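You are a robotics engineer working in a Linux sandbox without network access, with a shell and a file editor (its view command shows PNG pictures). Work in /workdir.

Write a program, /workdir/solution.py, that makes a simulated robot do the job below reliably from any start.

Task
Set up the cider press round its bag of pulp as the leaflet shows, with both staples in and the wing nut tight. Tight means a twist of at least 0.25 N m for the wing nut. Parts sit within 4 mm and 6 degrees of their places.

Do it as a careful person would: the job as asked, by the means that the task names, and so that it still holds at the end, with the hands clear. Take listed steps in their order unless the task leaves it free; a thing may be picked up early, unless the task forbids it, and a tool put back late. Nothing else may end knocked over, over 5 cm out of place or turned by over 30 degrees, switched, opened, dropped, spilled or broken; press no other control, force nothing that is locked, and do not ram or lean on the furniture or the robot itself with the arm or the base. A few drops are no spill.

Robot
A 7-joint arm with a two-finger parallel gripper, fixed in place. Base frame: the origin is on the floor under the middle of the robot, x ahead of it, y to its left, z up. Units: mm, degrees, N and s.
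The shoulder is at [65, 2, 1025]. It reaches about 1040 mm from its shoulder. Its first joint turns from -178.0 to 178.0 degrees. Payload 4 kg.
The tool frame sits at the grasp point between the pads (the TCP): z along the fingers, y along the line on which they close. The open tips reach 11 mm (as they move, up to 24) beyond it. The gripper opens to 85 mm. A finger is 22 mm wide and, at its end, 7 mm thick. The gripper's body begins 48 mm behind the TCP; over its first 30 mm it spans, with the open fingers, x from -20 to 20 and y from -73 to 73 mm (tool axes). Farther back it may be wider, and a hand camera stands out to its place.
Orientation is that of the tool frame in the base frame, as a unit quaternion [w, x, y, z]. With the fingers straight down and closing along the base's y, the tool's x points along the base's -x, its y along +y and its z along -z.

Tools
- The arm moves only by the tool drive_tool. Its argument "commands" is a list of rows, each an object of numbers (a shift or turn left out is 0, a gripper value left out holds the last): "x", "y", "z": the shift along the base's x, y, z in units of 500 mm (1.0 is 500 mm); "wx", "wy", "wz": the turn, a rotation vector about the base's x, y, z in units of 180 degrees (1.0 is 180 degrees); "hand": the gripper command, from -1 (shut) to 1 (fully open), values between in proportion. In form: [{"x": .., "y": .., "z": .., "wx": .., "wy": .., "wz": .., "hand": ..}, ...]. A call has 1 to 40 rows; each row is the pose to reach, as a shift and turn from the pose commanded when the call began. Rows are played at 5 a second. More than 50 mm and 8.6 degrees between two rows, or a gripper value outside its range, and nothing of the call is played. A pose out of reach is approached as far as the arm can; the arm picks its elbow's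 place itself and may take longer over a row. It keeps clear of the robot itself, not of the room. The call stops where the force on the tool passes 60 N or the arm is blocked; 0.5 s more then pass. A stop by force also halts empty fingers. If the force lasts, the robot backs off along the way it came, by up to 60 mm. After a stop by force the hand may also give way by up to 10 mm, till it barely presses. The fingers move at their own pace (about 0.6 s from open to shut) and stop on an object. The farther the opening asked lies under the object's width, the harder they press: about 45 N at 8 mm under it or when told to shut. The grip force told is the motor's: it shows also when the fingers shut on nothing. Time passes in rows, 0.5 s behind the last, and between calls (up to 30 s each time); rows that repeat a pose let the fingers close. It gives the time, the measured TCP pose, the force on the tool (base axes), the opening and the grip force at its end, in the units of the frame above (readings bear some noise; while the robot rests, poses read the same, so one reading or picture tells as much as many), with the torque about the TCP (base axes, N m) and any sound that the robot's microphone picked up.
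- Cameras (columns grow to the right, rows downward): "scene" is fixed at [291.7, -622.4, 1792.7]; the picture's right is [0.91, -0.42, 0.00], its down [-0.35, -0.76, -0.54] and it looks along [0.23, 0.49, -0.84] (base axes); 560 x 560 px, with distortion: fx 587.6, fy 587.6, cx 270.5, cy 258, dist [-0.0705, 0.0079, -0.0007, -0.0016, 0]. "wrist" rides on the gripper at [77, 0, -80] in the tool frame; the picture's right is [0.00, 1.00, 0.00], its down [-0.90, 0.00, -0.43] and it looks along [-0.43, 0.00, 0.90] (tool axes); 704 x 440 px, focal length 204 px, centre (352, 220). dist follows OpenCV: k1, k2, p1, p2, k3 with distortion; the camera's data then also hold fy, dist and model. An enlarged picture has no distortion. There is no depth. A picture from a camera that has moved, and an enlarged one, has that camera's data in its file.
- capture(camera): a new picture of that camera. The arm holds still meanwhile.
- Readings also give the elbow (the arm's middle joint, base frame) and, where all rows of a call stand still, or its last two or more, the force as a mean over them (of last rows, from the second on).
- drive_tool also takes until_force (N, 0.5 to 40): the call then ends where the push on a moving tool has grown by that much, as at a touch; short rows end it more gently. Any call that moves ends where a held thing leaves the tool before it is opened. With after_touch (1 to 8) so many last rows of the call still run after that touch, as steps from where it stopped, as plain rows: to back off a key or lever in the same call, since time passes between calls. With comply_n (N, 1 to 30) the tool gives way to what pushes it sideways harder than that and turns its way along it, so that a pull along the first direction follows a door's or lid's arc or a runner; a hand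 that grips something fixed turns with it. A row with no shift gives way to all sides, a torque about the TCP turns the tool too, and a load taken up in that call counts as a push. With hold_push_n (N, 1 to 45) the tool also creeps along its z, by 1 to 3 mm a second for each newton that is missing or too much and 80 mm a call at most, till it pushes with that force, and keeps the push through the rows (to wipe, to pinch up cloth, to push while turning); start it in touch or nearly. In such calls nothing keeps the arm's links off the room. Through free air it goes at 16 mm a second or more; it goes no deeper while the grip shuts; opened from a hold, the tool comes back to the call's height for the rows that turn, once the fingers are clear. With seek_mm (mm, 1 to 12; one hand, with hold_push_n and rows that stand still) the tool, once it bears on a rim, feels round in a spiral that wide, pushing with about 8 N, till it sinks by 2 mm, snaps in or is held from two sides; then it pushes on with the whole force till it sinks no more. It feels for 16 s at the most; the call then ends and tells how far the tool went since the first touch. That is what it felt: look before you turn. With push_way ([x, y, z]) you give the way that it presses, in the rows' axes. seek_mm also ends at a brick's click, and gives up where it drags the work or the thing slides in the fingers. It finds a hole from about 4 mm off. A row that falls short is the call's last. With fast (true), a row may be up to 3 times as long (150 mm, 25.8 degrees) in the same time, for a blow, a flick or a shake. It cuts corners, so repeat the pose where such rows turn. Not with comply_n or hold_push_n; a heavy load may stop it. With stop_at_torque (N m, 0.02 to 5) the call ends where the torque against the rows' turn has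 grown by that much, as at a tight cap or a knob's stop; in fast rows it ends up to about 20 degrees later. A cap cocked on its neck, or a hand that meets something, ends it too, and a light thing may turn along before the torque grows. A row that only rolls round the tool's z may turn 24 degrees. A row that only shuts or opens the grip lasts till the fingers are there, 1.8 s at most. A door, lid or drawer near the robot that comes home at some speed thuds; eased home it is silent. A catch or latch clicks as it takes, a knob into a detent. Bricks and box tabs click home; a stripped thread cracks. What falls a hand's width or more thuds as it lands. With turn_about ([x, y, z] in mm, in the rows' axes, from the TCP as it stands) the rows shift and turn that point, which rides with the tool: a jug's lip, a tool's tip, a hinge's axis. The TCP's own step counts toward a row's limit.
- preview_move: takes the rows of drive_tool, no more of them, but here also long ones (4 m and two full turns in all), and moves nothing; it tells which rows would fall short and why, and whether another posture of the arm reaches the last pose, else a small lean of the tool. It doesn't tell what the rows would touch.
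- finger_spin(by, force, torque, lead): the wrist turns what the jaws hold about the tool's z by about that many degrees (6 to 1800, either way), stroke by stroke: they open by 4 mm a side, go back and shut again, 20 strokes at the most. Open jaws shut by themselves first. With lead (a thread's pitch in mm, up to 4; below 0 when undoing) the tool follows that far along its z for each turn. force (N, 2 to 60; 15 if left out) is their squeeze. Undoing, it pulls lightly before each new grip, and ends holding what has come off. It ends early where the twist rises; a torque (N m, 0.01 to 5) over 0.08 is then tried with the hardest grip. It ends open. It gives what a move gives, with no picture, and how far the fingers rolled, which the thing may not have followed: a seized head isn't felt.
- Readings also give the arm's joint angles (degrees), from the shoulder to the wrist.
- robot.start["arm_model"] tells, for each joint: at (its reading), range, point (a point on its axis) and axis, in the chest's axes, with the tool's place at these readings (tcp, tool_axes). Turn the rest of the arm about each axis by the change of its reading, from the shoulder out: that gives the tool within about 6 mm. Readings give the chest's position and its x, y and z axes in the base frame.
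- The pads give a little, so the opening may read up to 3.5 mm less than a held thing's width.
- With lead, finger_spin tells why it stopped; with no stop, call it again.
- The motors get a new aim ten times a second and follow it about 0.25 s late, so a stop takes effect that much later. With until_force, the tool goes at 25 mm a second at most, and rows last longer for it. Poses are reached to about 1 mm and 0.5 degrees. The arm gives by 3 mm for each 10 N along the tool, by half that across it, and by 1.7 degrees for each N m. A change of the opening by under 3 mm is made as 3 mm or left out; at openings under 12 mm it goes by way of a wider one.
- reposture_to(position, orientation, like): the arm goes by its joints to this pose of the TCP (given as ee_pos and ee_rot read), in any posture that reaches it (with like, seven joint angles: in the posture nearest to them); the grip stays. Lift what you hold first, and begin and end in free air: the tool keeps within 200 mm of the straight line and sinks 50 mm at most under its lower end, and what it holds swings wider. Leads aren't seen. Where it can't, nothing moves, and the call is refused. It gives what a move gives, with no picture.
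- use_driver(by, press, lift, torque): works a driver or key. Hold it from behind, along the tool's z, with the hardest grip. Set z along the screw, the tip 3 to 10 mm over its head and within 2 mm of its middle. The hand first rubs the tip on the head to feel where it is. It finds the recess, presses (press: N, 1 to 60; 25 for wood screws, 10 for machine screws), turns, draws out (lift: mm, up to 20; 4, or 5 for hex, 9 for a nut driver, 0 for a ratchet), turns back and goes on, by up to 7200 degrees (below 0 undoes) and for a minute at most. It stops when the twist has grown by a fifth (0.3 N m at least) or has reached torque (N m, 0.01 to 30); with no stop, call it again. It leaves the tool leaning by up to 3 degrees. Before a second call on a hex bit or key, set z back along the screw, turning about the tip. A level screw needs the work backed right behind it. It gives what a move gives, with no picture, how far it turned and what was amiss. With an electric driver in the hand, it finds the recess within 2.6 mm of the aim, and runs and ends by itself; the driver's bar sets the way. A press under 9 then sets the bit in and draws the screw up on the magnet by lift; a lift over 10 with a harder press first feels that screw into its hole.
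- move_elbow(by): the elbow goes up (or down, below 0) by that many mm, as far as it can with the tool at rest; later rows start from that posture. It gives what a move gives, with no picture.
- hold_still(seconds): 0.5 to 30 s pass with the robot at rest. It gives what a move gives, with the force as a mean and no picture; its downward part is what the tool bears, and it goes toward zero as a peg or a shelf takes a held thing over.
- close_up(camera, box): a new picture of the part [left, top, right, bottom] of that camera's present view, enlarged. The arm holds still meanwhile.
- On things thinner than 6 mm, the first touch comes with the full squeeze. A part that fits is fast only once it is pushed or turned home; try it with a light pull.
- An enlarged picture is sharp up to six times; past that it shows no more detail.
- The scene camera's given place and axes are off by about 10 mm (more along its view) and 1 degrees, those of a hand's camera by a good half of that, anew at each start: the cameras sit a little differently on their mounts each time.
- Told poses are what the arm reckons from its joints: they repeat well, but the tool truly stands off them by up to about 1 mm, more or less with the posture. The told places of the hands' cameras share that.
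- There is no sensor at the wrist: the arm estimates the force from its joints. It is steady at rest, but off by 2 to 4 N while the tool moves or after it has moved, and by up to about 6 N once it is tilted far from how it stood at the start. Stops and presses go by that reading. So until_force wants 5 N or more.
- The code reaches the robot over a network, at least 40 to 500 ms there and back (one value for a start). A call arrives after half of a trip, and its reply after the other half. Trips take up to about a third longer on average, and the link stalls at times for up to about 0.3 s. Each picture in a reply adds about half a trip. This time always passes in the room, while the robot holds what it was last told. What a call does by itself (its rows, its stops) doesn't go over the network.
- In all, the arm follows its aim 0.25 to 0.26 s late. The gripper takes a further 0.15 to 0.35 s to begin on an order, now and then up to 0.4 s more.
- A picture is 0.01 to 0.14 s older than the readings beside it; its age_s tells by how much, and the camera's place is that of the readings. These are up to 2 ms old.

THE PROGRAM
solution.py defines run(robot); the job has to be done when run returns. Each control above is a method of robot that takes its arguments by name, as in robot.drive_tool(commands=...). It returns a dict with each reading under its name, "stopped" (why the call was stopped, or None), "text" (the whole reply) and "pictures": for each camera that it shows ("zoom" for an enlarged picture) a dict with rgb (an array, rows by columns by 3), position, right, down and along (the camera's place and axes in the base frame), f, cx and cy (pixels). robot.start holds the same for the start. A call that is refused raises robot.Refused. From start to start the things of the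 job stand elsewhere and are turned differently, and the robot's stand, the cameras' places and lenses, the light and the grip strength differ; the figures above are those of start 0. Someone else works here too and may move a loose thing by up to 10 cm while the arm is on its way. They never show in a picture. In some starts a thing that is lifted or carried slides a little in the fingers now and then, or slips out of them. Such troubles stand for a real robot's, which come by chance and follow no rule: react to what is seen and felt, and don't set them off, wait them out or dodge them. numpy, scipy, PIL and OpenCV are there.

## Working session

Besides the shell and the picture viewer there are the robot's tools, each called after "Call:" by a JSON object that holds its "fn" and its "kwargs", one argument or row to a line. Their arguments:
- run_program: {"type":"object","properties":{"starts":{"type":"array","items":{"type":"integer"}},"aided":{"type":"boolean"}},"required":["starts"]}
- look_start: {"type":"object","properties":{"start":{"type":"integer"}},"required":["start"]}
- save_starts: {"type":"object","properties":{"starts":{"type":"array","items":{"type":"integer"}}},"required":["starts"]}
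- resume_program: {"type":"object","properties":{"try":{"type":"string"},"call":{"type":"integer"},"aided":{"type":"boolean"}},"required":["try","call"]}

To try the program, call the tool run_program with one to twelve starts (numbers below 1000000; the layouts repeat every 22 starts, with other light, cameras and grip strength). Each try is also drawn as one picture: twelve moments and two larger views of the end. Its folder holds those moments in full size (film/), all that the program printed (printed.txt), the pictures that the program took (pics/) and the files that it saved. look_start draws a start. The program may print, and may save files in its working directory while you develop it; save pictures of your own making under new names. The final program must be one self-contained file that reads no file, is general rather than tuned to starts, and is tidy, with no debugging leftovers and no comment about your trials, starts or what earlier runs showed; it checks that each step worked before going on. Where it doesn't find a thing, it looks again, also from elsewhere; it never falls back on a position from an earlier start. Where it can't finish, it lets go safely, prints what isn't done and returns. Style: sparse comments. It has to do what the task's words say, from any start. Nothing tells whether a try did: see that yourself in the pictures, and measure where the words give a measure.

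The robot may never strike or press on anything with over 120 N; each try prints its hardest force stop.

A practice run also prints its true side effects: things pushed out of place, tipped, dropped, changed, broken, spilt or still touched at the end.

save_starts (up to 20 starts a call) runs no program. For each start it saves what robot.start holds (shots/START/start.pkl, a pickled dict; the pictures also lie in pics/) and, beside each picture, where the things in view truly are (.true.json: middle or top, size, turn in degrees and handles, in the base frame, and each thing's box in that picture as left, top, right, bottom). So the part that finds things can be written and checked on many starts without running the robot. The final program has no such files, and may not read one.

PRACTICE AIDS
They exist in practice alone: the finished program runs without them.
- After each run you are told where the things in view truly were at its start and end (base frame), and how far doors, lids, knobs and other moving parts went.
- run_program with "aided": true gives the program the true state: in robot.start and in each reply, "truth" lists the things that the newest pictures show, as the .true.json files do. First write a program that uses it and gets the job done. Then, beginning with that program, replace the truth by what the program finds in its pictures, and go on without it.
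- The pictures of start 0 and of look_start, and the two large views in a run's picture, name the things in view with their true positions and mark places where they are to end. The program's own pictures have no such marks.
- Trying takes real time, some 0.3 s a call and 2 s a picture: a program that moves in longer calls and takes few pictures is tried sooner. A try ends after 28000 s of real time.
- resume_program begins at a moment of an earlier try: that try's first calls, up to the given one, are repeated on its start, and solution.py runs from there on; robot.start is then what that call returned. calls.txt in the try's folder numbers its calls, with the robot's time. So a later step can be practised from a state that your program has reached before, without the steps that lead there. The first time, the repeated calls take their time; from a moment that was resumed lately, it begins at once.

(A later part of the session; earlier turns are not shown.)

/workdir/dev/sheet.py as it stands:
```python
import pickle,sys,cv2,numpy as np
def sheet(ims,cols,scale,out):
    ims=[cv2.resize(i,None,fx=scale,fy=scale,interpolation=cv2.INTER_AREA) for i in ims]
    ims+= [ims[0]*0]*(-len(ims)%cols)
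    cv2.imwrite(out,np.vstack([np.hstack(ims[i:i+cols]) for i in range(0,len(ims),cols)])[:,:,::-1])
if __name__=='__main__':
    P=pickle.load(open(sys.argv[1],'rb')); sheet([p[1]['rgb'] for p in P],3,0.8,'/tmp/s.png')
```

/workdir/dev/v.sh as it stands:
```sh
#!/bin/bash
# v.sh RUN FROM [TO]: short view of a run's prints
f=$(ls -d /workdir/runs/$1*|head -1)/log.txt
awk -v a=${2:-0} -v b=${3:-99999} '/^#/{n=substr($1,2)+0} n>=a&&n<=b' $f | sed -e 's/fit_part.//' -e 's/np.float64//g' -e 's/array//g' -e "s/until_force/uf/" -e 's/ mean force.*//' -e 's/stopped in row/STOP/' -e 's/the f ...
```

```bash
cd /workdir; sed -n 360,700p src/e_job.py
```

```text
                raise Trouble(f'the {thing.kind.name} left the fingers')

    # ---- choosing what to take and where to

    def goals(self, kind):
        taken = [t.place for t in self.placed(kind)]
        turns = range(0, 360, 30 if kind in (PLATE, NUT) else kind.period)
        return [(self.press.T @ place @ pose(yaw=turn), 0, 0) for k, place in enumerate(kind.places) if k not in taken
                for turn in turns]

    def rests(self, thing, lie):
        """Free poses in which the part can lie that way, among the spots where parts have been seen to stand."""
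        kind, others = thing.kind, self.others(thing)
        if kind is STAPLE and lie == 0:
            return [(holder.T @ STOWED @ pose(yaw=yaw), 0, 0) for holder in self.empty_holders() for yaw in (0, 180)]
        hull, spots = cv2.convexHull(np.float32([*self.trodden, self.press.T[:2, 3]])), []
        azimuth = self.arm.bearing(self.press.T[:3, 3])[0]
        column = np.linspace([0, 0, 10], [0, 0, 130], 7)
        for radius, turn in itertools.product(range(420, 680, 25), range(-60, 61, 3)):
            spot = pose(*(self.arm.shoulder + radius * level(azimuth + turn))[:2], self.table)
            inside = cv2.pointPolygonTest(hull, spot[:2, 3].tolist(), True)
            if inside > 0:
                spots.append((norm(spot[:2, 3] - thing.middle[:2]) / 1000 + abs(radius - 540) / 300
                              - gap_between(column, spot, others, 85) / 20 - min(inside, 40) / 40, spot))
        spots.sort(key=lambda s: s[0])
        rests = [(spot @ pose(yaw=yaw) @ kind.rests[lie], cost - spots[0][0], 0 if lie else kind.righting)
                 for cost, spot in spots[:13:4] for yaw in range(0, 360, 45)]
        return [rest for rest in rests if gap_between(kind.shape.skin, rest[0], others) > 8]

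    def next_move(self, thing):
        """The best way to bring a part on: to its place if it is upright, else to a better way of lying."""
        goals = [rest for lie in range(thing.lie) for rest in self.rests(thing, lie)] or self.goals(thing.kind)
        cost, grip, goal = plan(self.arm, thing, goals, self.others(thing), self.table)
        return (np.inf if thing.kind is NUT and not thing.lie and grip and grip.cost > 0 else cost), grip, goal

    def relay(self, thing):
        """A move to a rest from which the part is easier to take."""
        rests, others = self.rests(thing, thing.lie), self.others(thing)
        for _ in range(8):
            cost, grip, rest = plan(self.arm, thing, rests, others, self.table)
            if grip is None:
                break
            before, thing.T = thing.T, rest
            onward, thing.T = self.next_move(thing)[0], before
            if onward < (np.inf if thing.lie else 3.5):
                return cost + REGRIP_COST, grip, rest
            rests = [r for r in rests if norm(r[0] - rest) > 0.1]
        return np.inf, None, None

    def choose(self, kind):
        """The part to take, its grip, where it goes, and whether that is its place or a rest on the way."""
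        above = [t for t in self.parts if self.on_press(t) and STEPS.index(t.kind) > STEPS.index(kind) and kind is not STAPLE]
        if above:
            thing = max(above, key=lambda t: t.middle[2])
            thing.place = None
            cost, grip, rest = plan(self.arm, thing, self.rests(thing, 0), self.others(thing), self.table)
            options = [(cost, grip, rest, thing, False)]
        else:
            things = [t for t in self.loose(kind) if self.on_press(t)] or self.loose(kind)
            options = [(*self.next_move(t), t, t.lie == 0) for t in things]
            if all(cost > (REGRIP_COST if final else 1e3) for cost, *_, final in options):
                options += [(*self.relay(t), t, False) for t in things if not t.holder]
        cost, *choice = min(options, key=lambda o: o[0], default=[np.inf])
        if cost == np.inf:
            raise Trouble(f'no {kind.name} is in reach')
        return choice

    # ---- taking and setting down

    def take(self, thing, grip):
        arm, mark, self.grip = self.arm, thing.holder or thing, grip
        freedom = ON_TABLE if self.stands_on_table(mark) else ASKEW
        T = thing.T @ grip.T
        self.travel(arm.pulled_in(shifted(T, -95 * T[:3, 2])), gap=grip.opening)
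        for near in (False, True):
            view, before = self.look(mark.bounds(15 if near else 40)), mark.middle
            if confirm(mark, [view], self.others(mark, thing), freedom) < FOUND:
                if freedom is ASKEW:
                    self.lose(thing)
                raise Trouble(f'the {thing.kind.name} is not where it was')
            if thing.holder:
                thing.T = mark.T @ STOWED @ pose(yaw=180 * (thing.T[:3, 0] @ mark.T[:3, 0] < 0))
            elif freedom is ASKEW and abs(thing.kind.bottom(thing.T) - self.table) < 5:
                thing.T = thing.kind.grounded(thing.T, self.table)
            if near and norm(mark.middle - before) > 6:
                raise Trouble(f'the {thing.kind.name} has moved')
            T = thing.T @ grip.T
            if not near:
                self.go(shifted(T, -70 * T[:3, 2]))
            if norm((T - arm.T)[:3, 3]) > 1.2 and self.ease(T, force=10) and norm((T - arm.T)[:3, 3]) > 3:
                raise Trouble(f'the fingers met something by the {thing.kind.name}')
        if abs(arm.fingers(0) - grip.width + 1) > 5:
            if freedom is ASKEW or thing.holder:
                self.lose(thing)
            raise Trouble(f'the fingers did not close on the {thing.kind.name}')
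        grip.T = inv(thing.T) @ arm.T
        self.held, self.origin = thing, thing.T
        seated = thing.holder or self.on_press(thing) and thing.lie == 0
        shift = np.zeros(3) if seated else way_out(thing, self.others(thing))
        T, thing.holder = shifted(arm.T, shift), None
        if shift.any():
            self.ease(shifted(arm.T, 3 * UP), shifted(T, 3 * UP), force=15)
        self.go(arm.pulled_in(shifted(T, 50 * UP)), arm.pulled_in(shifted(T, (120 if thing.kind is HALF else 60) * UP)), step=15)

    def inspect_hold(self, points=()):
        """Measures how the thing sits in the fingers; returns the view."""
        thing = self.held
        view = self.look([*thing.bounds(15), *points])
        thing.T = view.tool @ inv(self.grip.T)
        if fit_held(thing, view) < 0.4:
            raise Trouble(f'the {thing.kind.name} is not seen in the fingers')
        self.grip.T = inv(thing.T) @ view.tool
        return view

    def seat(self, kind, goal):
        """The goal, moved onto the two holes or notches that take this kind of part."""
        if kind is STAPLE:
            points = np.array([apply(half.T, [11, y, 102]) for half in self.placed(HALF) for y in (-90.1, 90.1)])
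        elif kind is PLAIN:
            points = np.array([apply(block.T, [x, 0, 20]) for block in self.placed(NOTCHED) for x in (-24, 24)])
        else:
            return goal
        one, two = points[np.argsort(norm(points - goal[:3, 3], axis=1))[:2]]
        askew = wrap(np.degrees(np.arctan2(*(one - two)[1::-1])) - yaw_of(goal), 180)
        return pose(*(one + two)[:2] / 2, goal[2, 3], yaw_of(goal) + askew * (0.5 if kind is STAPLE else 0.8))

    def bring(self, goal):
        """Lines the held part up over its place; returns the shift by which the press is seen from there."""
        arm, kind = self.arm, self.held.kind
        aside = kind.aside * goal[:3, 0]
        self.travel(self.aloft(shifted(goal @ self.grip.T, aside)))
        self.inspect_hold()
        if room_to_let_go(arm, goal @ self.grip.T, self.grip.width - 3, self.others(self.held), self.table) < -3:
            raise Trouble(f'the {kind.name} sits badly in the fingers')
        entry = shifted(self.seat(kind, goal) @ self.grip.T, aside + kind.entry * UP)
        self.go(self.aloft(entry), step=15)
        if self.ease(entry, step=8):
            raise Trouble(f'the {kind.name} met something on its way down')
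        view = self.inspect_hold(apply(goal, drum(70, 0, 0, n=8)[0]))
        shift = self.drift(view)
        for block in self.placed(NOTCHED) if kind is PLAIN else ():
            self.refit(block, [view], shift)
        return shift

    def lower(self, goal):
        """Lets the held part down to this pose, feeling for the way in where it catches."""
        arm, kind, T = self.arm, self.held.kind, goal @ self.grip.T
        slack = 8 if kind is STAPLE else 3
        self.ease(shifted(T, kind.entry * UP), shifted(T, -(slack + 2) * UP), force=7, step=2.5)
        for aside in np.outer((1, -1, 2, -2) if kind is PLAIN else (0,), goal[:3, 1]):
            high = arm.T[2, 3] - T[2, 3]
            if high < slack:
                return
            if kind in (STAPLE, PLATE):
                arm.play([arm.T] * 3, hold_push_n=12, seek_mm=5, push_way=[0, 0, -1])
                self.check_hold()
            elif kind is PLAIN:
                self.go(shifted(arm.T, 7 * UP), shifted(T, (high + 7) * UP + aside))
                self.ease(shifted(T, aside - 5 * UP), force=7, step=2.5)
        if arm.T[2, 3] > T[2, 3] + slack:
            raise Trouble(f'the {kind.name} did not go down into its place')

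    def square_up(self, goal):
        """Draws both notched blocks into line with the plain block that sits in their notches."""
        T = goal @ self.grip.T
        T[2, 3] = self.arm.T[2, 3] + 1.5
        stops = [shifted(T, aside * goal[:3, 1]) for aside in (2.5, 2.5, -1, -1, 0, 0)]
        self.ease(*stops, shifted(T, -5 * UP), force=7, step=1.5)

    def set_in_place(self, goal):
        thing, kind = self.held, self.held.kind
        shift = self.bring(goal)
        seat = self.seat(kind, goal)
        if kind is NUT:
            self.screw_down(shifted(seat, shift) @ self.grip.T)
            self.release()
            thing.place = 0
            return
        self.lower(shifted(seat, shift))
        if kind is PLAIN and not self.placed(PLAIN):
            self.square_up(shifted(seat := goal, shift))
        self.release()
        thing.T = seat
        self.check_press([self.look(apply(self.press.T, drum(105, 120, 180).reshape(-1, 3)))], thing)
        if thing.place is None:
            raise Trouble(f'the {kind.name} is not in its place')

    def set_aside(self, rest):
        arm, thing, kind = self.arm, self.held, self.held.kind
        holder = next((t for t in self.empty_holders() if norm((t.T @ STOWED - rest)[:3, 3]) < 5), None)
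        self.travel(arm.pulled_in(shifted(rest @ self.grip.T, 70 * UP)))
        if holder:
            self.inspect_hold()
            self.ease(shifted(rest @ self.grip.T, kind.entry * UP))
            before = holder.T
            confirm(holder, [self.inspect_hold(holder.bounds(10))], self.others(holder))
            self.lower(rest := holder.T @ inv(before) @ rest)
        else:
            try:
                self.inspect_hold()
            except Trouble:
                thing.T = arm.T @ inv(self.grip.T)
            T = rest @ self.grip.T
            self.ease(shifted(T, 25 * UP), shifted(T, -8 * UP), force=7, step=4)
        standing = angle_between(rest[:3, 2], UP) < 1
        self.release(UP if standing else -arm.T[:3, 2])
        thing.T, thing.holder = rest, holder
        if not standing:
            self.lose(thing)

    def release(self, way=UP):
        arm, self.held = self.arm, None
        arm.fingers(max(self.grip.width + 7, 15))
        self.go(shifted(arm.T, 25 * way), step=8)
        self.go(arm.pulled_in(shifted(arm.T, 60 * way)))

    # ---- the wing nut

    def screw_down(self, seated):
        """Sets the nut on the spindle and runs it down in half turns till it is tight."""
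        arm, heights = self.arm, []
        self.ease(shifted(seated, NUT.entry * UP), seated, force=6, step=2)
        for _ in range(40):
            by = max(arm.polar(arm.T)[5] + 90, 30)
            stopped = arm.move(turned(arm.T, -by / 2 * UP), turned(arm.T, -by * UP), hold_push_n=6, stop_at_torque=0.3)
            self.check_hold()
            heights.append(arm.T[2, 3] - seated[2, 3])
            if stopped and heights[-1] < 5 and self.tighten():
                return
            if len(heights) > 5 and heights[-1] > heights[-6] - 2:
                break
            if arm.polar(arm.T)[5] < -20:
                self.regrip_nut()
        raise Trouble('the wing nut does not run down the spindle')

    def regrip_nut(self):
        arm, T = self.arm, self.arm.T
        above = shifted(T, 42 * UP)
        arm.fingers(50)
        arm.go(above, turned(above, 90 * UP), turned(above, 180 * UP))
        self.ease(turned(T, 180 * UP))
        arm.fingers(0)
        self.check_hold()

    def tighten(self):
        """Turns on by small steps, letting the fingers come up against the wings; tells whether the nut is tight."""
        arm = self.arm
        while abs(arm.joints[6]) < 165 and arm.polar(arm.T)[5] > -170:
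            if arm.play([turned(arm.T, -angle * UP) for angle in (1, 2, 3, 4, 4)]):
                break
            if arm.torque[2] > TIGHT and arm.resting_torque()[2] > TIGHT:
                return True
        return False

    # ---- the whole job

    def back_off(self):
        """Leaves whatever went wrong the way the hand came."""
        arm = self.arm
        if not self.held and self.grip:
            arm.fingers(max(arm.gap, self.grip.opening))
        if arm.T[2, 3] < self.aloft(arm.T)[2, 3] - 10:
            if self.held:
                self.ease(arm.pulled_in(shifted(arm.T, 60 * UP)), force=20, step=12)
            else:
                arm.move(arm.pulled_in(shifted(arm.T, -70 * arm.T[:3, 2])), step=12)

    def put_down(self):
        """Sets the held part on a free spot or, failing that, back where it was taken from."""
        if thing := self.held:
            rests = [(cost + crowding(room_to_let_go(self.arm, rest @ self.grip.T, self.grip.width, self.others(thing),
                                                     self.table), 7), rest)
                     for lie in {0, Thing(thing.kind, self.origin).lie} for rest, cost, _ in self.rests(thing, lie)
                     if leaning(thing.kind, rest, self.grip, 0)]
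            self.set_aside(min([(1e3, self.origin), *rests], key=lambda r: r[0])[1])

    def work(self):
        """Fits part after part, with a fresh look after every trouble."""
        goal, where, failures, left = None, None, 0, len(STEPS)
        for _ in range(90):
            if not self.to_do():
                return
            if len(self.to_do()) < left:
                failures, left, self.repairs = 0, len(self.to_do()), 0
            kind = self.to_do()[0]
            try:
                if where is not None:
                    self.back_off()
                if self.held and goal is not None:
                    retry, goal = goal, None
                    self.set_in_place(retry)
                    continue
                self.put_down()
                if self.fallen:
                    self.find_fallen()
                    where = None
                    continue
                if where is not None and not self.on_press(Thing(NUT, pose(*where))):
                    self.search_round(where)
                if not self.loose(kind):
                    self.find_holders() if kind is STAPLE else self.survey((9, -9, 0)[failures % 3])
                where = None
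                grip, target, thing, final = self.choose(kind)
                goal = target if final else None
                self.take(thing, grip)
                self.set_in_place(target) if final else self.set_aside(target)
            except Trouble:
                where, failures = self.arm.T[:3, 3], failures + 1
                if failures > 10:
                    raise
        raise Trouble('it took too many moves')

    def withdraw(self):
        """Lets go of whatever is held, on a free spot if it can, and lifts the hand clear."""
        for step in (self.back_off, self.put_down, self.let_go, self.rise):
            try:
                step()
            except Trouble:
                pass

    def let_go(self):
        if self.held:
            self.ease(shifted(self.arm.T, (self.table - self.arm.T[2, 3]) * UP))
            self.release()

    def rise(self):
        self.go(self.aloft(self.arm.T))


def run(robot):
    job = Job(robot)
    try:
        job.find_press()
        job.survey()
        job.find_holders()
        job.work()
        job.rise()
    except Trouble as why:
        if job.press:
            job.withdraw()
        print(f'Stopped: {why}. Not fitted:', ', '.join(kind.name for kind in job.to_do()) or 'nothing')
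```

Call:
{"fn": "run_program", "kwargs": {
  "starts": [1,3,4,5,6,8],
  "aided": true
}}

```text
start 1: the program ran to its end; ended at 642 s after 253 calls; force stops 0; side effects: none; picture: runs/017_start1/film.png
truly, at the start (base frame, mm): basket half middle [627.0, -72.0, 791.0], turned 83.0 degrees; locking staple middle [397.0, -130.0, 772.0], turned -90.0 degrees; half lid middle [413.0, -253.0, 757.0], turned 170.0 degrees; notched block middle [528.0, 492.0, 753.0], turned -14.0 degrees; plain block middle [628.0, 320.0, 752.0], turned 155.0 degrees; basket half middle [582.0, 192.0, 791.0], turned 66.0 degrees; locking staple middle [397.0, 230.0, 772.0], turned -90.0 degrees; half lid middle [671.0, -410.0, 757.0], turned 0.0 degrees; notched block middle [343.0, 170.0, 753.0], turned 92.0 degrees; plain block middle [581.0, 410.0, 752.0], turned -158.0 degrees; pressure plate middle [728.0, -225.0, 751.0], turned 143.0 degrees; wing nut middle [465.0, -429.0, 758.0], turned -163.0 degrees
truly, at the end (base frame, mm): basket half middle [515.0, 91.0, 823.0], turned 90.0 degrees; locking staple middle [425.0, 51.0, 870.0], turned 91.0 degrees; half lid middle [413.0, -253.0, 757.0], turned 170.0 degrees; notched block middle [528.0, 492.0, 753.0], turned -14.0 degrees; plain block middle [628.0, 320.0, 752.0], turned 155.0 degrees; basket half middle [515.0, 10.0, 823.0], turned -90.0 degrees; locking staple middle [397.0, 230.0, 772.0], turned -90.0 degrees; half lid middle [671.0, -410.0, 757.0], turned 0.0 degrees; notched block middle [343.0, 170.0, 753.0], turned 92.0 degrees; plain block middle [581.0, 410.0, 752.0], turned -158.0 degrees; pressure plate middle [728.0, -225.0, 751.0], turned 143.0 degrees; wing nut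 middle [465.0, -429.0, 758.0], turned -163.0 degrees; leaflet middle [839.0, 269.0, 873.0], turned -100.0 degrees
#69 staple left the fingers; #79 staple is not where it was; #91 staple is not where it was; #103 staple is not where it was; #126 staple has moved; #152 staple is not where it was; #165 staple has moved; #174 staple has moved; #251 !! TROUBLE no staple is in reach; #253 Stopped: no staple is in reach. Not fitted: staple, half lid [17 troubles]

start 3: the program ran to its end; ended at 855 s after 342 calls; force stops 0; side effects: none; picture: runs/017_start3/film.png
truly, at the start (base frame, mm): basket half middle [685.0, -183.0, 791.0], turned 91.0 degrees; locking staple middle [447.0, -180.0, 772.0], turned -90.0 degrees; half lid middle [513.0, -320.0, 757.0], turned -163.0 degrees; notched block middle [497.0, 336.0, 753.0], turned 99.0 degrees; plain block middle [438.0, 309.0, 752.0], turned -85.0 degrees; basket half middle [697.0, 208.0, 791.0], turned 9.0 degrees; locking staple middle [447.0, 180.0, 772.0], turned -90.0 degrees; half lid middle [670.0, -492.0, 757.0], turned -86.0 degrees; notched block middle [595.0, 196.0, 753.0], turned -106.0 degrees; plain block middle [646.0, 424.0, 752.0], turned -71.0 degrees; pressure plate middle [855.0, -204.0, 751.0], turned -68.0 degrees; wing nut middle [702.0, -300.0, 758.0], turned -32.0 degrees
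truly, at the end (base frame, mm): basket half middle [565.0, 40.0, 823.0], turned 90.0 degrees; locking staple middle [655.0, -1.0, 870.0], turned 89.0 degrees; half lid middle [565.0, -39.0, 879.0], turned -90.0 degrees; notched block middle [593.0, 1.0, 891.0], turned 90.0 degrees; plain block middle [565.0, 24.0, 910.0], turned -179.0 degrees; basket half middle [565.0, -41.0, 823.0], turned -90.0 degrees; locking staple middle [475.0, 0.0, 870.0], turned -90.0 degrees; half lid middle [565.0, 39.0, 879.0], turned 91.0 degrees; notched block middle [538.0, 0.0, 891.0], turned -90.0 degrees; plain block middle [565.0, -24.0, 910.0], turned 180.0 degrees; pressure plate middle [565.0, 0.0, 933.0], turned -65.0 degrees; wing nut middle [565.0, 0.0, 962.0], turned -36.0 degrees; leaflet middle [891.0, 177.0, 873.0], turned -93.0 degrees
#122 half lid sits badly in the fingers; #124 half lid sits badly in the fingers [2 troubles]

start 4: the program ran to its end; ended at 341 s after 152 calls; force stops 0; side effects: none; picture: runs/017_start4/film.png
truly, at the start (base frame, mm): basket half middle [542.0, -236.0, 791.0], turned 88.0 degrees; locking staple middle [397.0, -230.0, 772.0], turned -90.0 degrees; half lid middle [549.0, -347.0, 757.0], turned -104.0 degrees; notched block middle [463.0, 338.0, 753.0], turned -85.0 degrees; plain block middle [385.0, 275.0, 752.0], turned -104.0 degrees; basket half middle [564.0, 162.0, 791.0], turned 99.0 degrees; locking staple middle [397.0, 130.0, 772.0], turned -90.0 degrees; half lid middle [453.0, -513.0, 757.0], turned 82.0 degrees; notched block middle [653.0, 345.0, 753.0], turned -176.0 degrees; plain block middle [359.0, -19.0, 752.0], turned -84.0 degrees; pressure plate middle [699.0, -324.0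, 751.0], turned -105.0 degrees; wing nut middle [598.0, -490.0, 758.0], turned 45.0 degrees
truly, at the end (base frame, mm): basket half middle [515.0, -10.0, 823.0], turned 90.0 degrees; locking staple middle [425.0, -51.0, 870.0], turned -90.0 degrees; half lid middle [549.0, -347.0, 757.0], turned -104.0 degrees; notched block middle [463.0, 338.0, 753.0], turned -85.0 degrees; plain block middle [385.0, 275.0, 752.0], turned -104.0 degrees; basket half middle [515.0, -91.0, 823.0], turned -90.0 degrees; locking staple middle [398.0, 130.0, 772.0], turned -91.0 degrees; half lid middle [453.0, -513.0, 757.0], turned 82.0 degrees; notched block middle [653.0, 345.0, 753.0], turned -176.0 degrees; plain block middle [359.0, -19.0, 752.0], turned -84.0 degrees; pressure plate middle [699.0, -324.0, 751.0], turned -105.0 degrees; wing nut middle [598.0, -490.0, 758.0], turned 45.0 degrees
#88 staple left the fingers; #98 staple is not where it was; #120 staple has moved; #128 fingers met something by the staple; #137 staple has moved; #141 !! TROUBLE no staple is in reach; #144 !! TROUBLE no staple is in reach; #147 !! TROUBLE no staple is in reach; #150 !! TROUBLE no staple is in reach; #152 Stopped: no staple is in reach. Not fitted: staple, half lid [12 troubles]

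start 5: the program ran to its end; ended at 713 s after 297 calls; force stops 0; side effects: none; picture: runs/017_start5/film.png
truly, at the start (base frame, mm): basket half middle [582.0, -248.0, 791.0], turned 92.0 degrees; locking staple middle [447.0, -280.0, 772.0], turned -90.0 degrees; half lid middle [558.0, -353.0, 757.0], turned -82.0 degrees; notched block middle [401.0, 81.0, 753.0], turned 76.0 degrees; plain block middle [542.0, 237.0, 752.0], turned -98.0 degrees; basket half middle [614.0, 50.0, 791.0], turned 73.0 degrees; locking staple middle [447.0, 80.0, 772.0], turned -90.0 degrees; half lid middle [514.0, -540.0, 757.0], turned 31.0 degrees; notched block middle [449.0, 301.0, 753.0], turned 86.0 degrees; plain block middle [633.0, 321.0, 752.0], turned 23.0 degrees; pressure plate middle [641.0, -467.0, 751.0], turned 56.0 degrees; wing nut middle [695.0, -604.0, 758.0], turned 42.0 degrees
truly, at the end (base frame, mm): basket half middle [565.0, -141.0, 823.0], turned -90.0 degrees; locking staple middle [476.0, -100.0, 870.0], turned -90.0 degrees; half lid middle [565.0, -140.0, 879.0], turned -89.0 degrees; notched block middle [593.0, -100.0, 891.0], turned 90.0 degrees; plain block middle [566.0, -76.0, 910.0], turned -179.0 degrees; basket half middle [565.0, -60.0, 823.0], turned 90.0 degrees; locking staple middle [654.0, -100.0, 870.0], turned 91.0 degrees; half lid middle [564.0, -61.0, 879.0], turned 91.0 degrees; notched block middle [537.0, -100.0, 891.0], turned -90.0 degrees; plain block middle [567.0, -124.0, 910.0], turned 0.0 degrees; pressure plate middle [564.0, -100.0, 933.0], turned 99.0 degrees; wing nut middle [663.0, -548.0, 756.0], turned 8.0 degrees
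#124 half lid left the fingers; #140 half lid left the fingers; #260 wing nut left the fingers; #268 !! TROUBLE no wing nut is in reach; #272 !! TROUBLE no wing nut is in reach; #275 !! TROUBLE no wing nut is in reach; #278 !! TROUBLE no wing nut is in reach; #281 !! TROUBLE no wing nut is in reach; #295 arm fell short of its goal; #297 Stopped: the arm fell short of its goal. Not fitted: wing nu [14 troubles]

start 6: the program ran to its end; ended at 966 s after 378 calls; force stops 0; side effects: none; picture: runs/017_start6/film.png
truly, at the start (base frame, mm): basket half middle [590.0, -291.0, 791.0], turned -90.0 degrees; locking staple middle [447.0, -280.0, 772.0], turned -90.0 degrees; half lid middle [603.0, -406.0, 757.0], turned -87.0 degrees; notched block middle [495.0, 239.0, 753.0], turned 84.0 degrees; plain block middle [553.0, 232.0, 752.0], turned -98.0 degrees; basket half middle [725.0, -118.0, 791.0], turned -1.0 degrees; locking staple middle [447.0, 80.0, 772.0], turned -90.0 degrees; half lid middle [629.0, -509.0, 757.0], turned -111.0 degrees; notched block middle [636.0, 70.0, 753.0], turned -133.0 degrees; plain block middle [655.0, 253.0, 752.0], turned -102.0 degrees; pressure plate middle [746.0, -379.0, 751.0], turned -169.0 degrees; wing nut middle [482.0, -526.0, 758.0], turned -49.0 degrees
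truly, at the end (base frame, mm): basket half middle [566.0, -141.0, 823.0], turned -90.0 degrees; locking staple middle [476.0, -99.0, 870.0], turned -90.0 degrees; half lid middle [565.0, -139.0, 879.0], turned -90.0 degrees; notched block middle [593.0, -100.0, 891.0], turned -90.0 degrees; plain block middle [565.0, -76.0, 910.0], turned -180.0 degrees; basket half middle [566.0, -59.0, 823.0], turned 89.0 degrees; locking staple middle [655.0, -101.0, 870.0], turned 91.0 degrees; half lid middle [565.0, -61.0, 879.0], turned 90.0 degrees; notched block middle [537.0, -100.0, 891.0], turned 90.0 degrees; plain block middle [565.0, -124.0, 910.0], turned 180.0 degrees; pressure plate middle [565.0, -101.0, 933.0], turned -160.0 degrees; wing nut middle [565.0, -100.0, 962.0], turned -44.0 degrees
 [0 troubles]

start 8: the program ran to its end; ended at 834 s after 345 calls; force stops 0; side effects: none; picture: runs/017_start8/film.png
truly, at the start (base frame, mm): basket half middle [639.0, -114.0, 791.0], turned -91.0 degrees; locking staple middle [447.0, -130.0, 772.0], turned -90.0 degrees; half lid middle [740.0, 99.0, 757.0], turned 60.0 degrees; notched block middle [464.0, 353.0, 753.0], turned -85.0 degrees; plain block middle [638.0, 420.0, 752.0], turned 147.0 degrees; basket half middle [416.0, 71.0, 791.0], turned 160.0 degrees; locking staple middle [447.0, 230.0, 772.0], turned -90.0 degrees; half lid middle [464.0, -367.0, 757.0], turned -99.0 degrees; notched block middle [569.0, 283.0, 753.0], turned -109.0 degrees; plain block middle [682.0, 234.0, 752.0], turned 170.0 degrees; pressure plate middle [509.0, -241.0, 751.0], turned 165.0 degrees; wing nut middle [744.0, -224.0, 758.0], turned -149.0 degrees
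truly, at the end (base frame, mm): basket half middle [565.0, 10.0, 823.0], turned -90.0 degrees; locking staple middle [656.0, 50.0, 870.0], turned 89.0 degrees; half lid middle [565.0, 89.0, 879.0], turned 90.0 degrees; notched block middle [594.0, 51.0, 891.0], turned -90.0 degrees; plain block middle [566.0, 27.0, 910.0], turned -180.0 degrees; basket half middle [566.0, 91.0, 823.0], turned 90.0 degrees; locking staple middle [476.0, 51.0, 870.0], turned -91.0 degrees; half lid middle [565.0, 11.0, 879.0], turned -90.0 degrees; notched block middle [538.0, 52.0, 891.0], turned -90.0 degrees; plain block middle [565.0, 75.0, 910.0], turned -180.0 degrees; pressure plate middle [566.0, 49.0, 933.0], turned -167.0 degrees; wing nut middle [565.0, 50.0, 962.0], turned 139.0 degrees
#127 half lid did not go down into its place; #215 plain block did not go down into its place [2 troubles]
```

```bash
cd /workdir/dev; W=200 ./v.sh 017_start1 62 104
```

```text
#62 pic24 work/set_in_place
 drift [-0. 0.2 -0.1]
 fit basket half 0.69 moved [0.6 0.4 0.2] [-0.2 -0.2 -0.6] at [515. 9.4 822.7] yaw -90.6 tilt 0.2
 plan staple [396.4 230.6 772.1] cost 1.15 (([-0. , 0. , 29.3]), 26, ([34.4, 408. , 805.3, 0.1, 0.1, 55.6]), ([7.9, 368.3, 903.2, 0. , 0.1, 82. ])) 0.2s
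 plan staple [396.3 -128.8 772.2] cost 1.16 (([-0. , 0. , 29.3]), 26, ([-20.9, 360.3, 805.3, -0.1, 0.1, -69. ]), ([7.9, 368.3, 903.2, -0. , 0.2, 82. ])) 0.2s
#63 t171 work/take/travel/go/go n21 p[396.3 229.5 900.5] F[0.5 0.6 -0.7] M[-0.03, 0.06, 0.15] gap 26.2 gf 0.0 q[30 24 -6 106 3 50 53] 
#64 pic25 work/take
 fit staple holder 0.86 moved [0.3 0.1 -0. ] [-0. 0. -0.] at [396.7 230.7 757.9] yaw 90.0 tilt 0.2
#65 t173 work/take/go/go n2 p[397.5 230. 874.7] F[-1.5 1.4 -1.9] M[-0.14, -0.22, 0.16] gap 26.2 gf 0.1 q[29 26 -6 108 3 46 53] 
#66 t177 work/take/ease n15 {'uf': 10} p[396.2 229.3 805.3] F[0.7 2.3 -0.9] M[-0.18, 0.14, 0.11] gap 26.2 gf 0.1 q[31 34 -5 112 5 34 51] 
#67 pic26 work/take
 fit staple holder 0.89 moved [0.1 -0.2 -0. ] [-0. 0. -0.1] at [396.7 230.5 757.9] yaw 89.9 tilt 0.2
#68 t180 work/take n4 p[396.4 229.4 805.6] F[0.6 2.1 -0.6] M[-0.15, 0.11, 0.09] gap 8.0 gf 40.2 q[31 34 -5 112 5 34 51] 
#69 t181 work/take/go/go n8 p[396.6 229.9 842.6] F[-0.2 -0.6 -0.2] M[0.18, -0.07, -0.13] gap 0.0 gf 31.9 q[30 29 -6 110 5 40 51] STOP 5: the held thing left the tool; the commanded pose is now the mea
!! TROUBLE the arm was stopped on its way (STOP 5: the held thing left the tool; the commanded pose is now the measured one)
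!! TROUBLE the staple left the fingers
#70 t183 work/back_off n4 p[396.6 230. 842.5] F[-0.2 -0.5 0.1] M[0.15, -0.07, -0.13] gap 25.9 gf 0.1 q[30 30 -6 110 5 40 51] 
#71 t186 work/back_off n9 p[396.3 230.1 913.2] F[-0.7 1.6 -1.6] M[-0.11, -0.09, -0.19] gap 25.9 gf 0.0 q[29 22 -7 105 4 52 52] 
#72 t190 fallen/look_round/look_down/travel/go/go n17 p[339.2 190.8 1051.3] F[-0.5 1.8 -0.4] M[-0.14, -0.04, -0.17] gap 25.9 gf 0.0 q[30 1 -4 105 0 68 0] 
#73 pic27 work/find_fallen/look_round/look_down
#74 t194 fallen/look_round/look_down/travel/go/go n14 p[433.7 86.8 1022.9] F[-0.3 1. 0.2] M[-0.2, 0.03, -0.08] gap 25.9 gf 0.0 q[-10 17 -9 95 -18 76 101] 
#75 pic28 work/find_fallen/look_round/look_down
#76 t200 fallen/look_round/look_down/travel/go/go n22 p[276.7 315.9 1023.5] F[-0.6 1. -0.3] M[0.02, -0.07, -0.03] gap 25.9 gf 0.1 q[102 18 42 97 9 74 -90] 
#77 pic29 work/find_fallen/look_round/look_down
 hunt staple 0.50 at [522.1 139.8 872.9] lie 0 up [-0.02, -0.05, 1.0] 2s
 plan staple [522.1 139.8 872.9] cost 0.76 (([-0.4, 0. , 29.3]), 26, ([16.8, 481.5, 906. , 1.6, -2. , -52.1]), ([7.9, 368.2, 903.2, 1.4, -0. , -97.9])) 0.1s
#78 t207 work/take/travel/go/go n14 p[518.6 134.5 1000.7] F[0. 0.7 -0.6] M[-0.08, 0.01, 0.02] gap 25.9 gf 0.1 q[42 27 42 86 -20 72 -33] 
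#79 pic30 work/take
 fit staple 0.32 moved [0.8 -3.8 3.2] [-1.2 0.3 1.5] at [522.8 136.1 876. ] yaw 146.1 tilt 2.3
!! TROUBLE the staple is not where it was
#80 t209 work/back_off n4 p[518.4 134.7 1000.8] F[0.2 0.6 -0.6] M[-0.07, 0.04, 0.02] gap 25.9 gf 0.1 q[42 27 42 86 -20 72 -33] 
#81 t211 work/back_off n9 p[516.6 132.3 1070.5] F[-0.8 1.5 -0.2] M[-0.15, -0.12, -0.19] gap 25.9 gf 0.1 q[42 24 42 77 -18 83 -36] 
#82 t215 fallen/look_round/look_down/travel/go/go n12 p[454.6 118.4 1111.4] F[-0.4 2.7 -0.5] M[-0.23, -0.05, -0.07] gap 25.9 gf 0.0 q[42 9 32 86 -6 81 6] 
#83 pic31 work/find_fallen/look_round/look_down
#84 t219 fallen/look_round/look_down/travel/go/go n14 p[513.2 -8.2 1083.5] F[-0.5 1.7 0.2] M[-0.22, 0.16, -0.11] gap 25.9 gf 0.1 q[3 23 28 77 -30 92 102] 
#85 pic32 work/find_fallen/look_round/look_down
#86 t224 fallen/look_round/look_down/travel/go/go n22 p[433.2 256.9 1083.3] F[-1.4 2. -0.5] M[-0.19, -0.35, -0.02] gap 25.9 gf 0.1 q[83 29 58 77 -3 85 -71] 
#87 pic33 work/find_fallen/look_round/look_down
 hunt staple 0.59 at [424.2 52.8 854.2] lie 0 up [0.24, 0.33, 0.91] 3s
 drift [-0.3 -0.1 -0.5]
 drift [-0.2 0. 0. ]
 drift [0. -0.4 -0.1]
 fit staple 0.57 moved [0.2 0.2 0.2] [-0.4 0.1 -0.2] at [424.3 52.9 854.3] yaw 87.6 tilt 24.1
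 plan staple [424.5 53. 854.5] cost inf None 0.7s
 plan staple [424.5 53. 854.5] cost 9.29 (([0. , 12.4, 29.4]), 50, ([7. , 366.8, 888.9, 8.6, -26. , 167.7]), ([33.4, 418.5, 805.3, 24.4, 36.9, -33.5])) 0.7s
 plan staple [396.8 230.5 772.1] cost 1.15 (([0. , 0. , 29.3]), 26, ([34.4, 408.3, 805.2, 0.1, 0.1, 55.5]), ([7.9, 368.3, 903.2, 0.1, 0.1, 82. ])) 0.1s
#88 t231 work/take/travel/go/go n2 p[433.2 256.8 1083.4] F[-1.7 2. -0.3] M[-0.17, -0.37, 0.0] gap 25.9 gf 0.1 q[83 29 58 77 -3 85 -71] 
#89 t233 work/take/travel n0 {'by': 150} p[433.3 256.7 1083.5] F[-2.2 0.4 0.8] M[0.04, -0.26, 0.03] gap 25.9 gf 0.1 q[74 24 41 77 5 85 -79] out of reach, approached as far as the arm can: row 1
#90 t242 work/take/travel/go/go n37 p[385.2 25.1 973.4] F[-2.3 3. 0.3] M[-0.23, -0.12, -0.07] gap 49.9 gf 0.0 q[70 -22 61 136 21 30 153] 
#91 pic34 work/take
 fit staple 0.41 moved [2.8 2.3 2.7] [-0.8 1.5 -0.6] at [427.2 55.4 857.1] yaw 86.6 tilt 24.9
!! TROUBLE the staple is not where it was
#92 t244 work/back_off n4 p[385.1 25.2 973.3] F[-2.4 3.1 0.2] M[-0.26, -0.13, -0.09] gap 49.9 gf 0.0 q[70 -22 61 136 21 30 153] 
#93 t246 work/back_off n9 p[356.4 11.7 1035.9] F[-1.6 2.1 -0.7] M[-0.11, -0.1, -0.32] gap 49.9 gf 0.0 q[59 -31 43 129 21 48 149] 
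#94 t252 fallen/look_round/look_down/travel/go/go n27 p[354.6 41.9 1111.1] F[-0.7 -0.2 0.7] M[0.14, 0.02, -0.02] gap 49.9 gf 0.0 q[21 -7 11 101 2 80 -2] 
#95 pic35 work/find_fallen/look_round/look_down
#96 t257 fallen/look_round/look_down/travel/go/go n14 p[394.3 -92.7 1083.4] F[-1.2 1.6 -0.8] M[-0.1, -0.01, -0.28] gap 49.9 gf 0.1 q[-9 10 28 94 -23 89 108] 
#97 pic36 work/find_fallen/look_round/look_down
#98 t262 fallen/look_round/look_down/travel/go/go n22 p[354.3 182.2 1083.5] F[0. 0.1 -0.6] M[0.28, -0.17, -0.03] gap 49.9 gf 0.0 q[104 17 72 95 5 83 -84] 
#99 pic37 work/find_fallen/look_round/look_down
 hunt staple 0.55 at [420.2 51.8 849.7] lie 0 up [0.35, -0.09, 0.93] 2s
 drift [-0.3 0. -0.3]
 drift [0. 0.3 -0.6]
 drift [-0.1 -0.4 -0.2]
 fit staple 0.58 moved [0.5 -0.1 -0.1] [-0.4 -0.8 0.7] at [420.6 51.7 849.3] yaw 96.0 tilt 21.0
 plan staple [420.7 51.7 849.6] cost 11.68 (([0. , 4.6, 33.4]), 50, ([6.2, 355.4, 883.9, 18.7, -24.5, -4.5]), ([8. , 363.8, 907.3, -2.4, -17.1, -8.1])) 0.7s
 plan staple [420.7 51.7 849.6] cost 11.70 (([0. , 4.6, 33.4]), 50, ([6.2, 355.4, 883.9, 18.7, -24.5, 175.5]), ([34. , 412.1, 809.3, 9.8, 14.5, -34.1])) 0.7s
 plan staple [396.8 230.5 772.1] cost 1.15 (([0. , 0. , 29.3]), 26, ([34.4, 408.3, 805.2, 0.1, 0.1, 55.5]), ([7.9, 368.3, 903.2, 0.1, 0.1, 82. ])) 0.1s
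#100 t269 work/take/travel/go/go n2 p[354.3 182.1 1083.5] F[0.1 0.1 -0.5] M[0.28, -0.14, -0.04] gap 49.9 gf 0.1 q[104 17 72 95 5 83 -84] 
#101 t270 work/take/travel n0 {'by': 150} p[354.4 181.7 1083.1] F[-0.2 1.2 -1.5] M[0.05, -0.08, 0.05] gap 49.9 gf 0.1 q[100 15 66 95 8 83 -87] out of reach, approached as far as the arm can: row 1
#102 t275 work/take/travel/go/go n18 p[377.3 4.5 965.5] F[-2.2 0.6 0.6] M[-0.07, -0.01, -0.13] gap 49.9 gf 0.1 q[84 -48 67 135 43 44 -38] 
#103 pic38 work/take
 fit staple 0.42 moved [2.2 -4.4 -4.8] [-0.2 -0.4 -1.4] at [422.9 47.3 844.9] yaw 94.8 tilt 20.8
!! TROUBLE the staple is not where it was
#104 t277 work/back_off n4 p[377.3 4.4 965.5] F[-2.3 0.6 0.3] M[-0.05, -0.03, -0.13] gap 49.9 gf 0.0 q[84 -48 67 135 43 44 -38] 
```

```bash
cd /workdir/dev; cat show.py; python3 show.py 017_start1 25 26 27 28 29 30 raw
```

```text
from sol import *
from sheet import sheet
import pickle,sys,glob
KINDS={k.name:k for k in (PRESS,HOLDER,LEAFLET,HALF,STAPLE,LID,NOTCHED,PLAIN,PLATE,NUT)}
def load(run):
    L=pickle.load(open(glob.glob(f'/workdir/runs/{run}*/log.pkl')[0],'rb'))
    for e in L:
        if e[0]['rgb'].ndim<3: e[0]['rgb']=cv2.imdecode(e[0]['rgb'],1)
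    return L
def entry(e):
    return View(e[0],e[1],e[2]),[Thing(KINDS[n],T) for n,T in e[3]]
if __name__=='__main__':
    L=load(sys.argv[1]); ims=[]; raw='raw' in sys.argv; ks=[int(a) for a in sys.argv[2:] if a!='raw']
    for k in ks:
        v,things=entry(L[k]); im=v.rgb.copy()
        for t in [] if raw else things:
            m=Match(t.kind.shape,t.T,v,1.0,[o for o in things if o is not t])
            for uv,met in zip(v.project(m.points),m.met): cv2.circle(im,tuple(int(round(a)) for a in uv),1,(0,255,0) if met else (255,0,255),-1)
        cv2.putText(im,f'{k}: {L[k][4]}',(5,20),0,.6,(255,255,0),2); ims.append(im)
    sheet(ims,*((3,.7) if len(ks)>4 else (2,.9) if len(ks)>1 else (1,1.3)),'/tmp/s.png')
```

View /tmp/s.png

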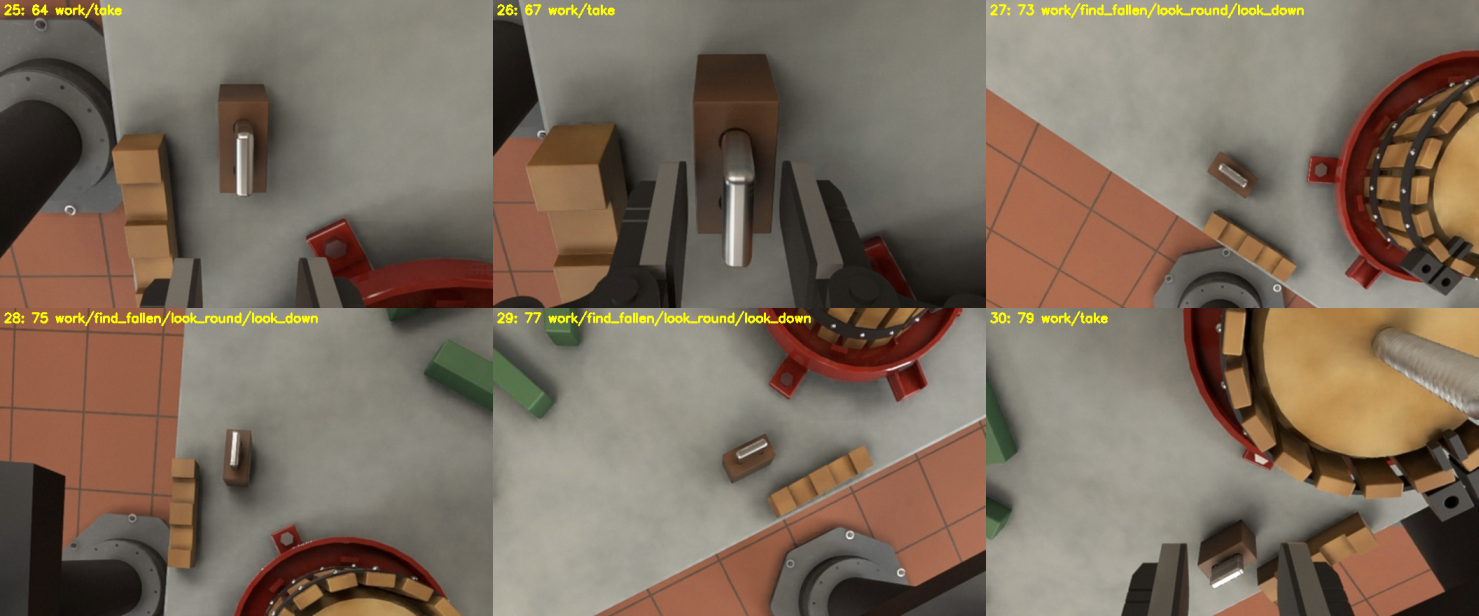

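```bash
cd /workdir/dev; W=170 ./v.sh 017_start4 84 98 | grep -v drift; echo ------; W=190 ./v.sh 017_start5 118 145 | grep -v drift
```

```text
#84 t192 work/take/go/go n2 p[397.3 129.9 874.7] F[-0.1 2.2 0.8] M[-0.42, -0.09, -0.13] gap 26.1 gf 0.1 q[6 23 -20 116 11 43 58] 
#85 t196 work/take/ease n15 {'uf': 10} p[397.2 130.1 805.4] F[0.1 0.2 0.1] M[0.07, -0.1, -0.15] gap 26.1 gf 0.1 q[9 31 -16 121 16 30 53] 
#86 pic31 work/take
 fit staple holder 0.88 moved [-0.2 -0.1 -0. ] [-0. 0. -0.2] at [396. 129.5 758.1] yaw 89.9 tilt 0.0
#87 t198 work/take n4 p[397.3 130.1 805.6] F[0.4 0.2 0.1] M[0.06, -0.11, -0.16] gap 8.1 gf 25.5 q[9 31 -16 121 16 30 53] 
#88 t200 work/take/go/go n8 p[397.1 129.8 856.6] F[0.6 1.2 -1.5] M[-0.17, -0.05, -0.35] gap 0.0 gf 20.3 q[6 25 -19 118 12 39 57] STOP 7: the held thing left the tool; the
!! TROUBLE the arm was stopped on its way (STOP 7: the held thing left the tool; the commanded pose is now the measured one)
!! TROUBLE the staple left the fingers
#89 t202 work/back_off n4 p[397.1 129.8 856.3] F[0.7 1. -1.1] M[-0.1, 0.02, -0.38] gap 26.1 gf 0.1 q[6 25 -19 118 12 39 57] 
#90 t204 work/back_off n9 p[397.2 129.7 927.4] F[2.7 0.9 -1.5] M[-0.29, 0.38, -0.23] gap 26.1 gf 0.0 q[3 17 -22 112 8 52 61] 
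#91 t208 fallen/look_round/look_down/travel/go/go n17 p[330.9 104.6 1052. ] F[0.4 0.2 0.1] M[-0.16, -0.02, -0.26] gap 26.1 gf 0.1 q[0 -6 -19 111 -2 69 3] 
#92 pic32 work/find_fallen/look_round/look_down
#93 t212 fallen/look_round/look_down/travel/go/go n14 p[399. -17.9 1023.2] F[0.3 0.5 -1.5] M[-0.12, 0.18, -0.06] gap 26.1 gf 0.0 q[-25 12 -6 102 -18 76 106] 
#94 pic33 work/find_fallen/look_round/look_down
#95 t217 fallen/look_round/look_down/travel/go/go n22 p[300.2 240.8 1024.5] F[1.9 1.4 -0.8] M[-0.25, 0.02, -0.27] gap 26.1 gf 0.1 q[101 14 48 103 11 74 -96] 
#96 pic34 work/find_fallen/look_round/look_down
 hunt staple 0.47 at [521.6 20.7 894.5] lie 0 up [-0.08, -0.3, 0.95] 2s
 plan staple [521.6 20.7 894.5] cost 0.58 (([-1.5, 0. , 29.3]), 26, ([2.4, 452.2, 926.1, 4.1, -17.1, -76.5]), ([-5.5, 546.7, 903.5, 4.9, 0.5, -84.6])) 0.0s
#97 t223 work/take/travel/go/go n13 p[484.5 11.9 1016.6] F[2.4 -0.4 0.2] M[-0.04, 0.37, -0.06] gap 26.1 gf 0.1 q[48 9 59 109 -20 52 -53] 
#98 pic35 work/take
 fit staple 0.30 moved [-4.5 0.1 -6.7] [-3.5 -1.9 2.1] at [517.2 20.8 887.8] yaw 106.5 tilt 20.4
!! TROUBLE the staple is not where it was
------
#118 pic40 work/take
 fit half lid 0.74 moved [0.4 0.2 0. ] [-0. 0. -0.1] at [515. -540.7 756.7] yaw 30.8 tilt 0.0
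#119 t297 work/take/go/go n2 p[521.2 -535.3 854.4] F[-0.4 0.2 -0.1] M[-0.04, -0.17, 0.15] gap 33.5 gf 0.1 q[-48 69 5 22 -4 89 36] 
#120 t301 work/take/ease n15 {'uf': 10} p[521.5 -534.9 784.7] F[1.3 0.7 1.8] M[-0.09, 0.05, 0.15] gap 33.5 gf 0.1 q[-48 72 4 30 -4 79 36] 
#121 pic41 work/take
 fit half lid 0.67 moved [0.1 -0.1 0. ] [0. 0. -0.] at [515.1 -540.8 756.7] yaw 30.8 tilt 0.0
#122 t304 work/take n4 p[521.4 -535. 785.1] F[1. 0.8 1.7] M[-0.16, 0.09, 0.11] gap 15.6 gf 24.9 q[-48 72 4 30 -4 79 36] 
#123 t306 work/take/go/go n8 p[521.9 -535.1 844.8] F[0.5 0.8 -1.9] M[-0.07, 0.03, -0.06] gap 15.6 gf 25.3 q[-48 69 4 24 -4 87 36] 
#124 t308 work/set_in_place/bring/travel/go/go n23 p[484.5 -490.5 976.3] F[0.8 0.7 -0.1] M[-0.05, 0.08, -0.01] gap 0.0 gf 20.3 q[-48 52 4 37 -3 90 36] STOP 5: the held thing left the tool; t
!! TROUBLE the arm was stopped on its way (STOP 5: the held thing left the tool; the commanded pose is now the measured one)
!! TROUBLE the half lid left the fingers
#125 t310 work/back_off n4 p[484.6 -490.6 976.2] F[0.4 0.2 0.2] M[0.0, 0.11, 0.07] gap 32.8 gf 0.2 q[-48 52 4 37 -3 91 36] 
#126 t313 work/back_off n9 p[482.1 -487.6 1045.8] F[0. 1.1 1. ] M[-0.05, -0.04, -0.13] gap 32.8 gf 0.1 q[-48 54 4 21 -4 105 36] 
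#127 t315 fallen/look_round/look_down/travel/go/go n10 p[399.9 -405.5 1037.6] F[-0.1 1.1 -0.2] M[-0.07, -0.12, 0.02] gap 32.8 gf 0.0 q[-42 20 11 85 -5 60 4] 
#128 pic42 work/find_fallen/look_round/look_down
#129 t319 fallen/look_round/look_down/travel/go/go n13 p[310. -509.1 1012. ] F[0.4 0.8 -0.7] M[-0.11, -0.1, -0.05] gap 32.8 gf 0.1 q[-83 34 -11 73 -19 70 90] 
#130 pic43 work/find_fallen/look_round/look_down
#131 t325 fallen/look_round/look_down/travel/go/go n22 p[518.9 -334.1 1012.1] F[1.4 -0.6 2.2] M[0.14, 0.23, 0.04] gap 32.8 gf 0.1 q[-5 35 33 74 6 67 -80] 
#132 pic44 work/find_fallen/look_round/look_down
 hunt half lid 0.74 at [501.6 -515.7 756.3] lie 0 up [0.0, -0.01, 1.0] 7s
 plan half lid [501.7 -515.7 756.6] cost 0.00 (([48. , 0. , 44.3]), 33, ([-48.7, 675.1, 783.9, 0. , -0. , -20.5]), ([-5.9, 508.9, 905.9, -0. , -0.1, -39.2])) 0.1s
#133 t336 work/take/travel/go/go n17 p[504.8 -505.2 878.7] F[-1.4 1.4 1.4] M[-0.16, -0.07, 0.16] gap 32.8 gf 0.0 q[-45 59 12 40 -11 81 -16] 
#134 pic45 work/take
 fit half lid 0.88 moved [0.1 -0.2 0. ] [0. -0. -0.2] at [501.8 -515.9 756.6] yaw 65.7 tilt 0.0
#135 t337 work/take/go/go n2 p[504.3 -506.5 855.1] F[0.3 0.7 0.9] M[-0.07, 0.04, 0.06] gap 32.8 gf 0.0 q[-45 61 12 41 -11 79 -16] 
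#136 t341 work/take/ease n15 {'uf': 10} p[504.6 -505.4 783.8] F[0.9 0.3 -1.3] M[-0.07, -0.01, 0.07] gap 32.8 gf 0.0 q[-44 64 12 47 -11 69 -15] 
#137 pic46 work/take
 fit half lid 0.87 moved [0.1 0.1 0. ] [0. 0. 0.] at [501.9 -515.8 756.6] yaw 65.7 tilt 0.0
#138 t344 work/take n4 p[504.6 -505.5 784. ] F[0.6 0.2 -1.1] M[-0.05, 0.01, 0.08] gap 15.6 gf 24.5 q[-44 64 12 47 -11 69 -15] 
#139 t346 work/take/go/go n8 p[505. -505.4 843.7] F[0.9 0.5 -1.7] M[-0.12, 0.07, -0.03] gap 15.6 gf 25.3 q[-45 61 12 43 -11 76 -16] 
#140 t350 work/set_in_place/bring/travel/go/go n23 p[566.6 -245.6 1032.6] F[-0.4 0.4 0.4] M[-0.08, -0.2, 0.0] gap 0.0 gf 20.6 q[-21 36 10 58 -6 86 -27] STOP 15: the held thing left the tool;
!! TROUBLE the arm was stopped on its way (STOP 15: the held thing left the tool; the commanded pose is now the measured one)
!! TROUBLE the half lid left the fingers
#141 t352 work/back_off n4 p[566.7 -245.6 1032.6] F[-0.8 0.3 0.1] M[-0.09, -0.25, 0.0] gap 32.8 gf 0.2 q[-21 36 10 58 -6 86 -27] 
#142 t355 fallen/look_round/look_down/travel/go/go n10 p[491.4 -218.2 1048.8] F[0.9 0.3 0.9] M[0.06, 0.07, -0.06] gap 32.8 gf 0.1 q[-24 18 4 85 -1 69 1] 
#143 pic47 work/find_fallen/look_round/look_down
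#144 t359 fallen/look_round/look_down/travel/go/go n14 p[445.9 -350.9 1021.6] F[1.5 -0.5 0. ] M[0.04, 0.2, 0.0] gap 32.8 gf 0.1 q[-60 31 -10 73 -17 78 89] 
#145 pic48 work/find_fallen/look_round/look_down
```

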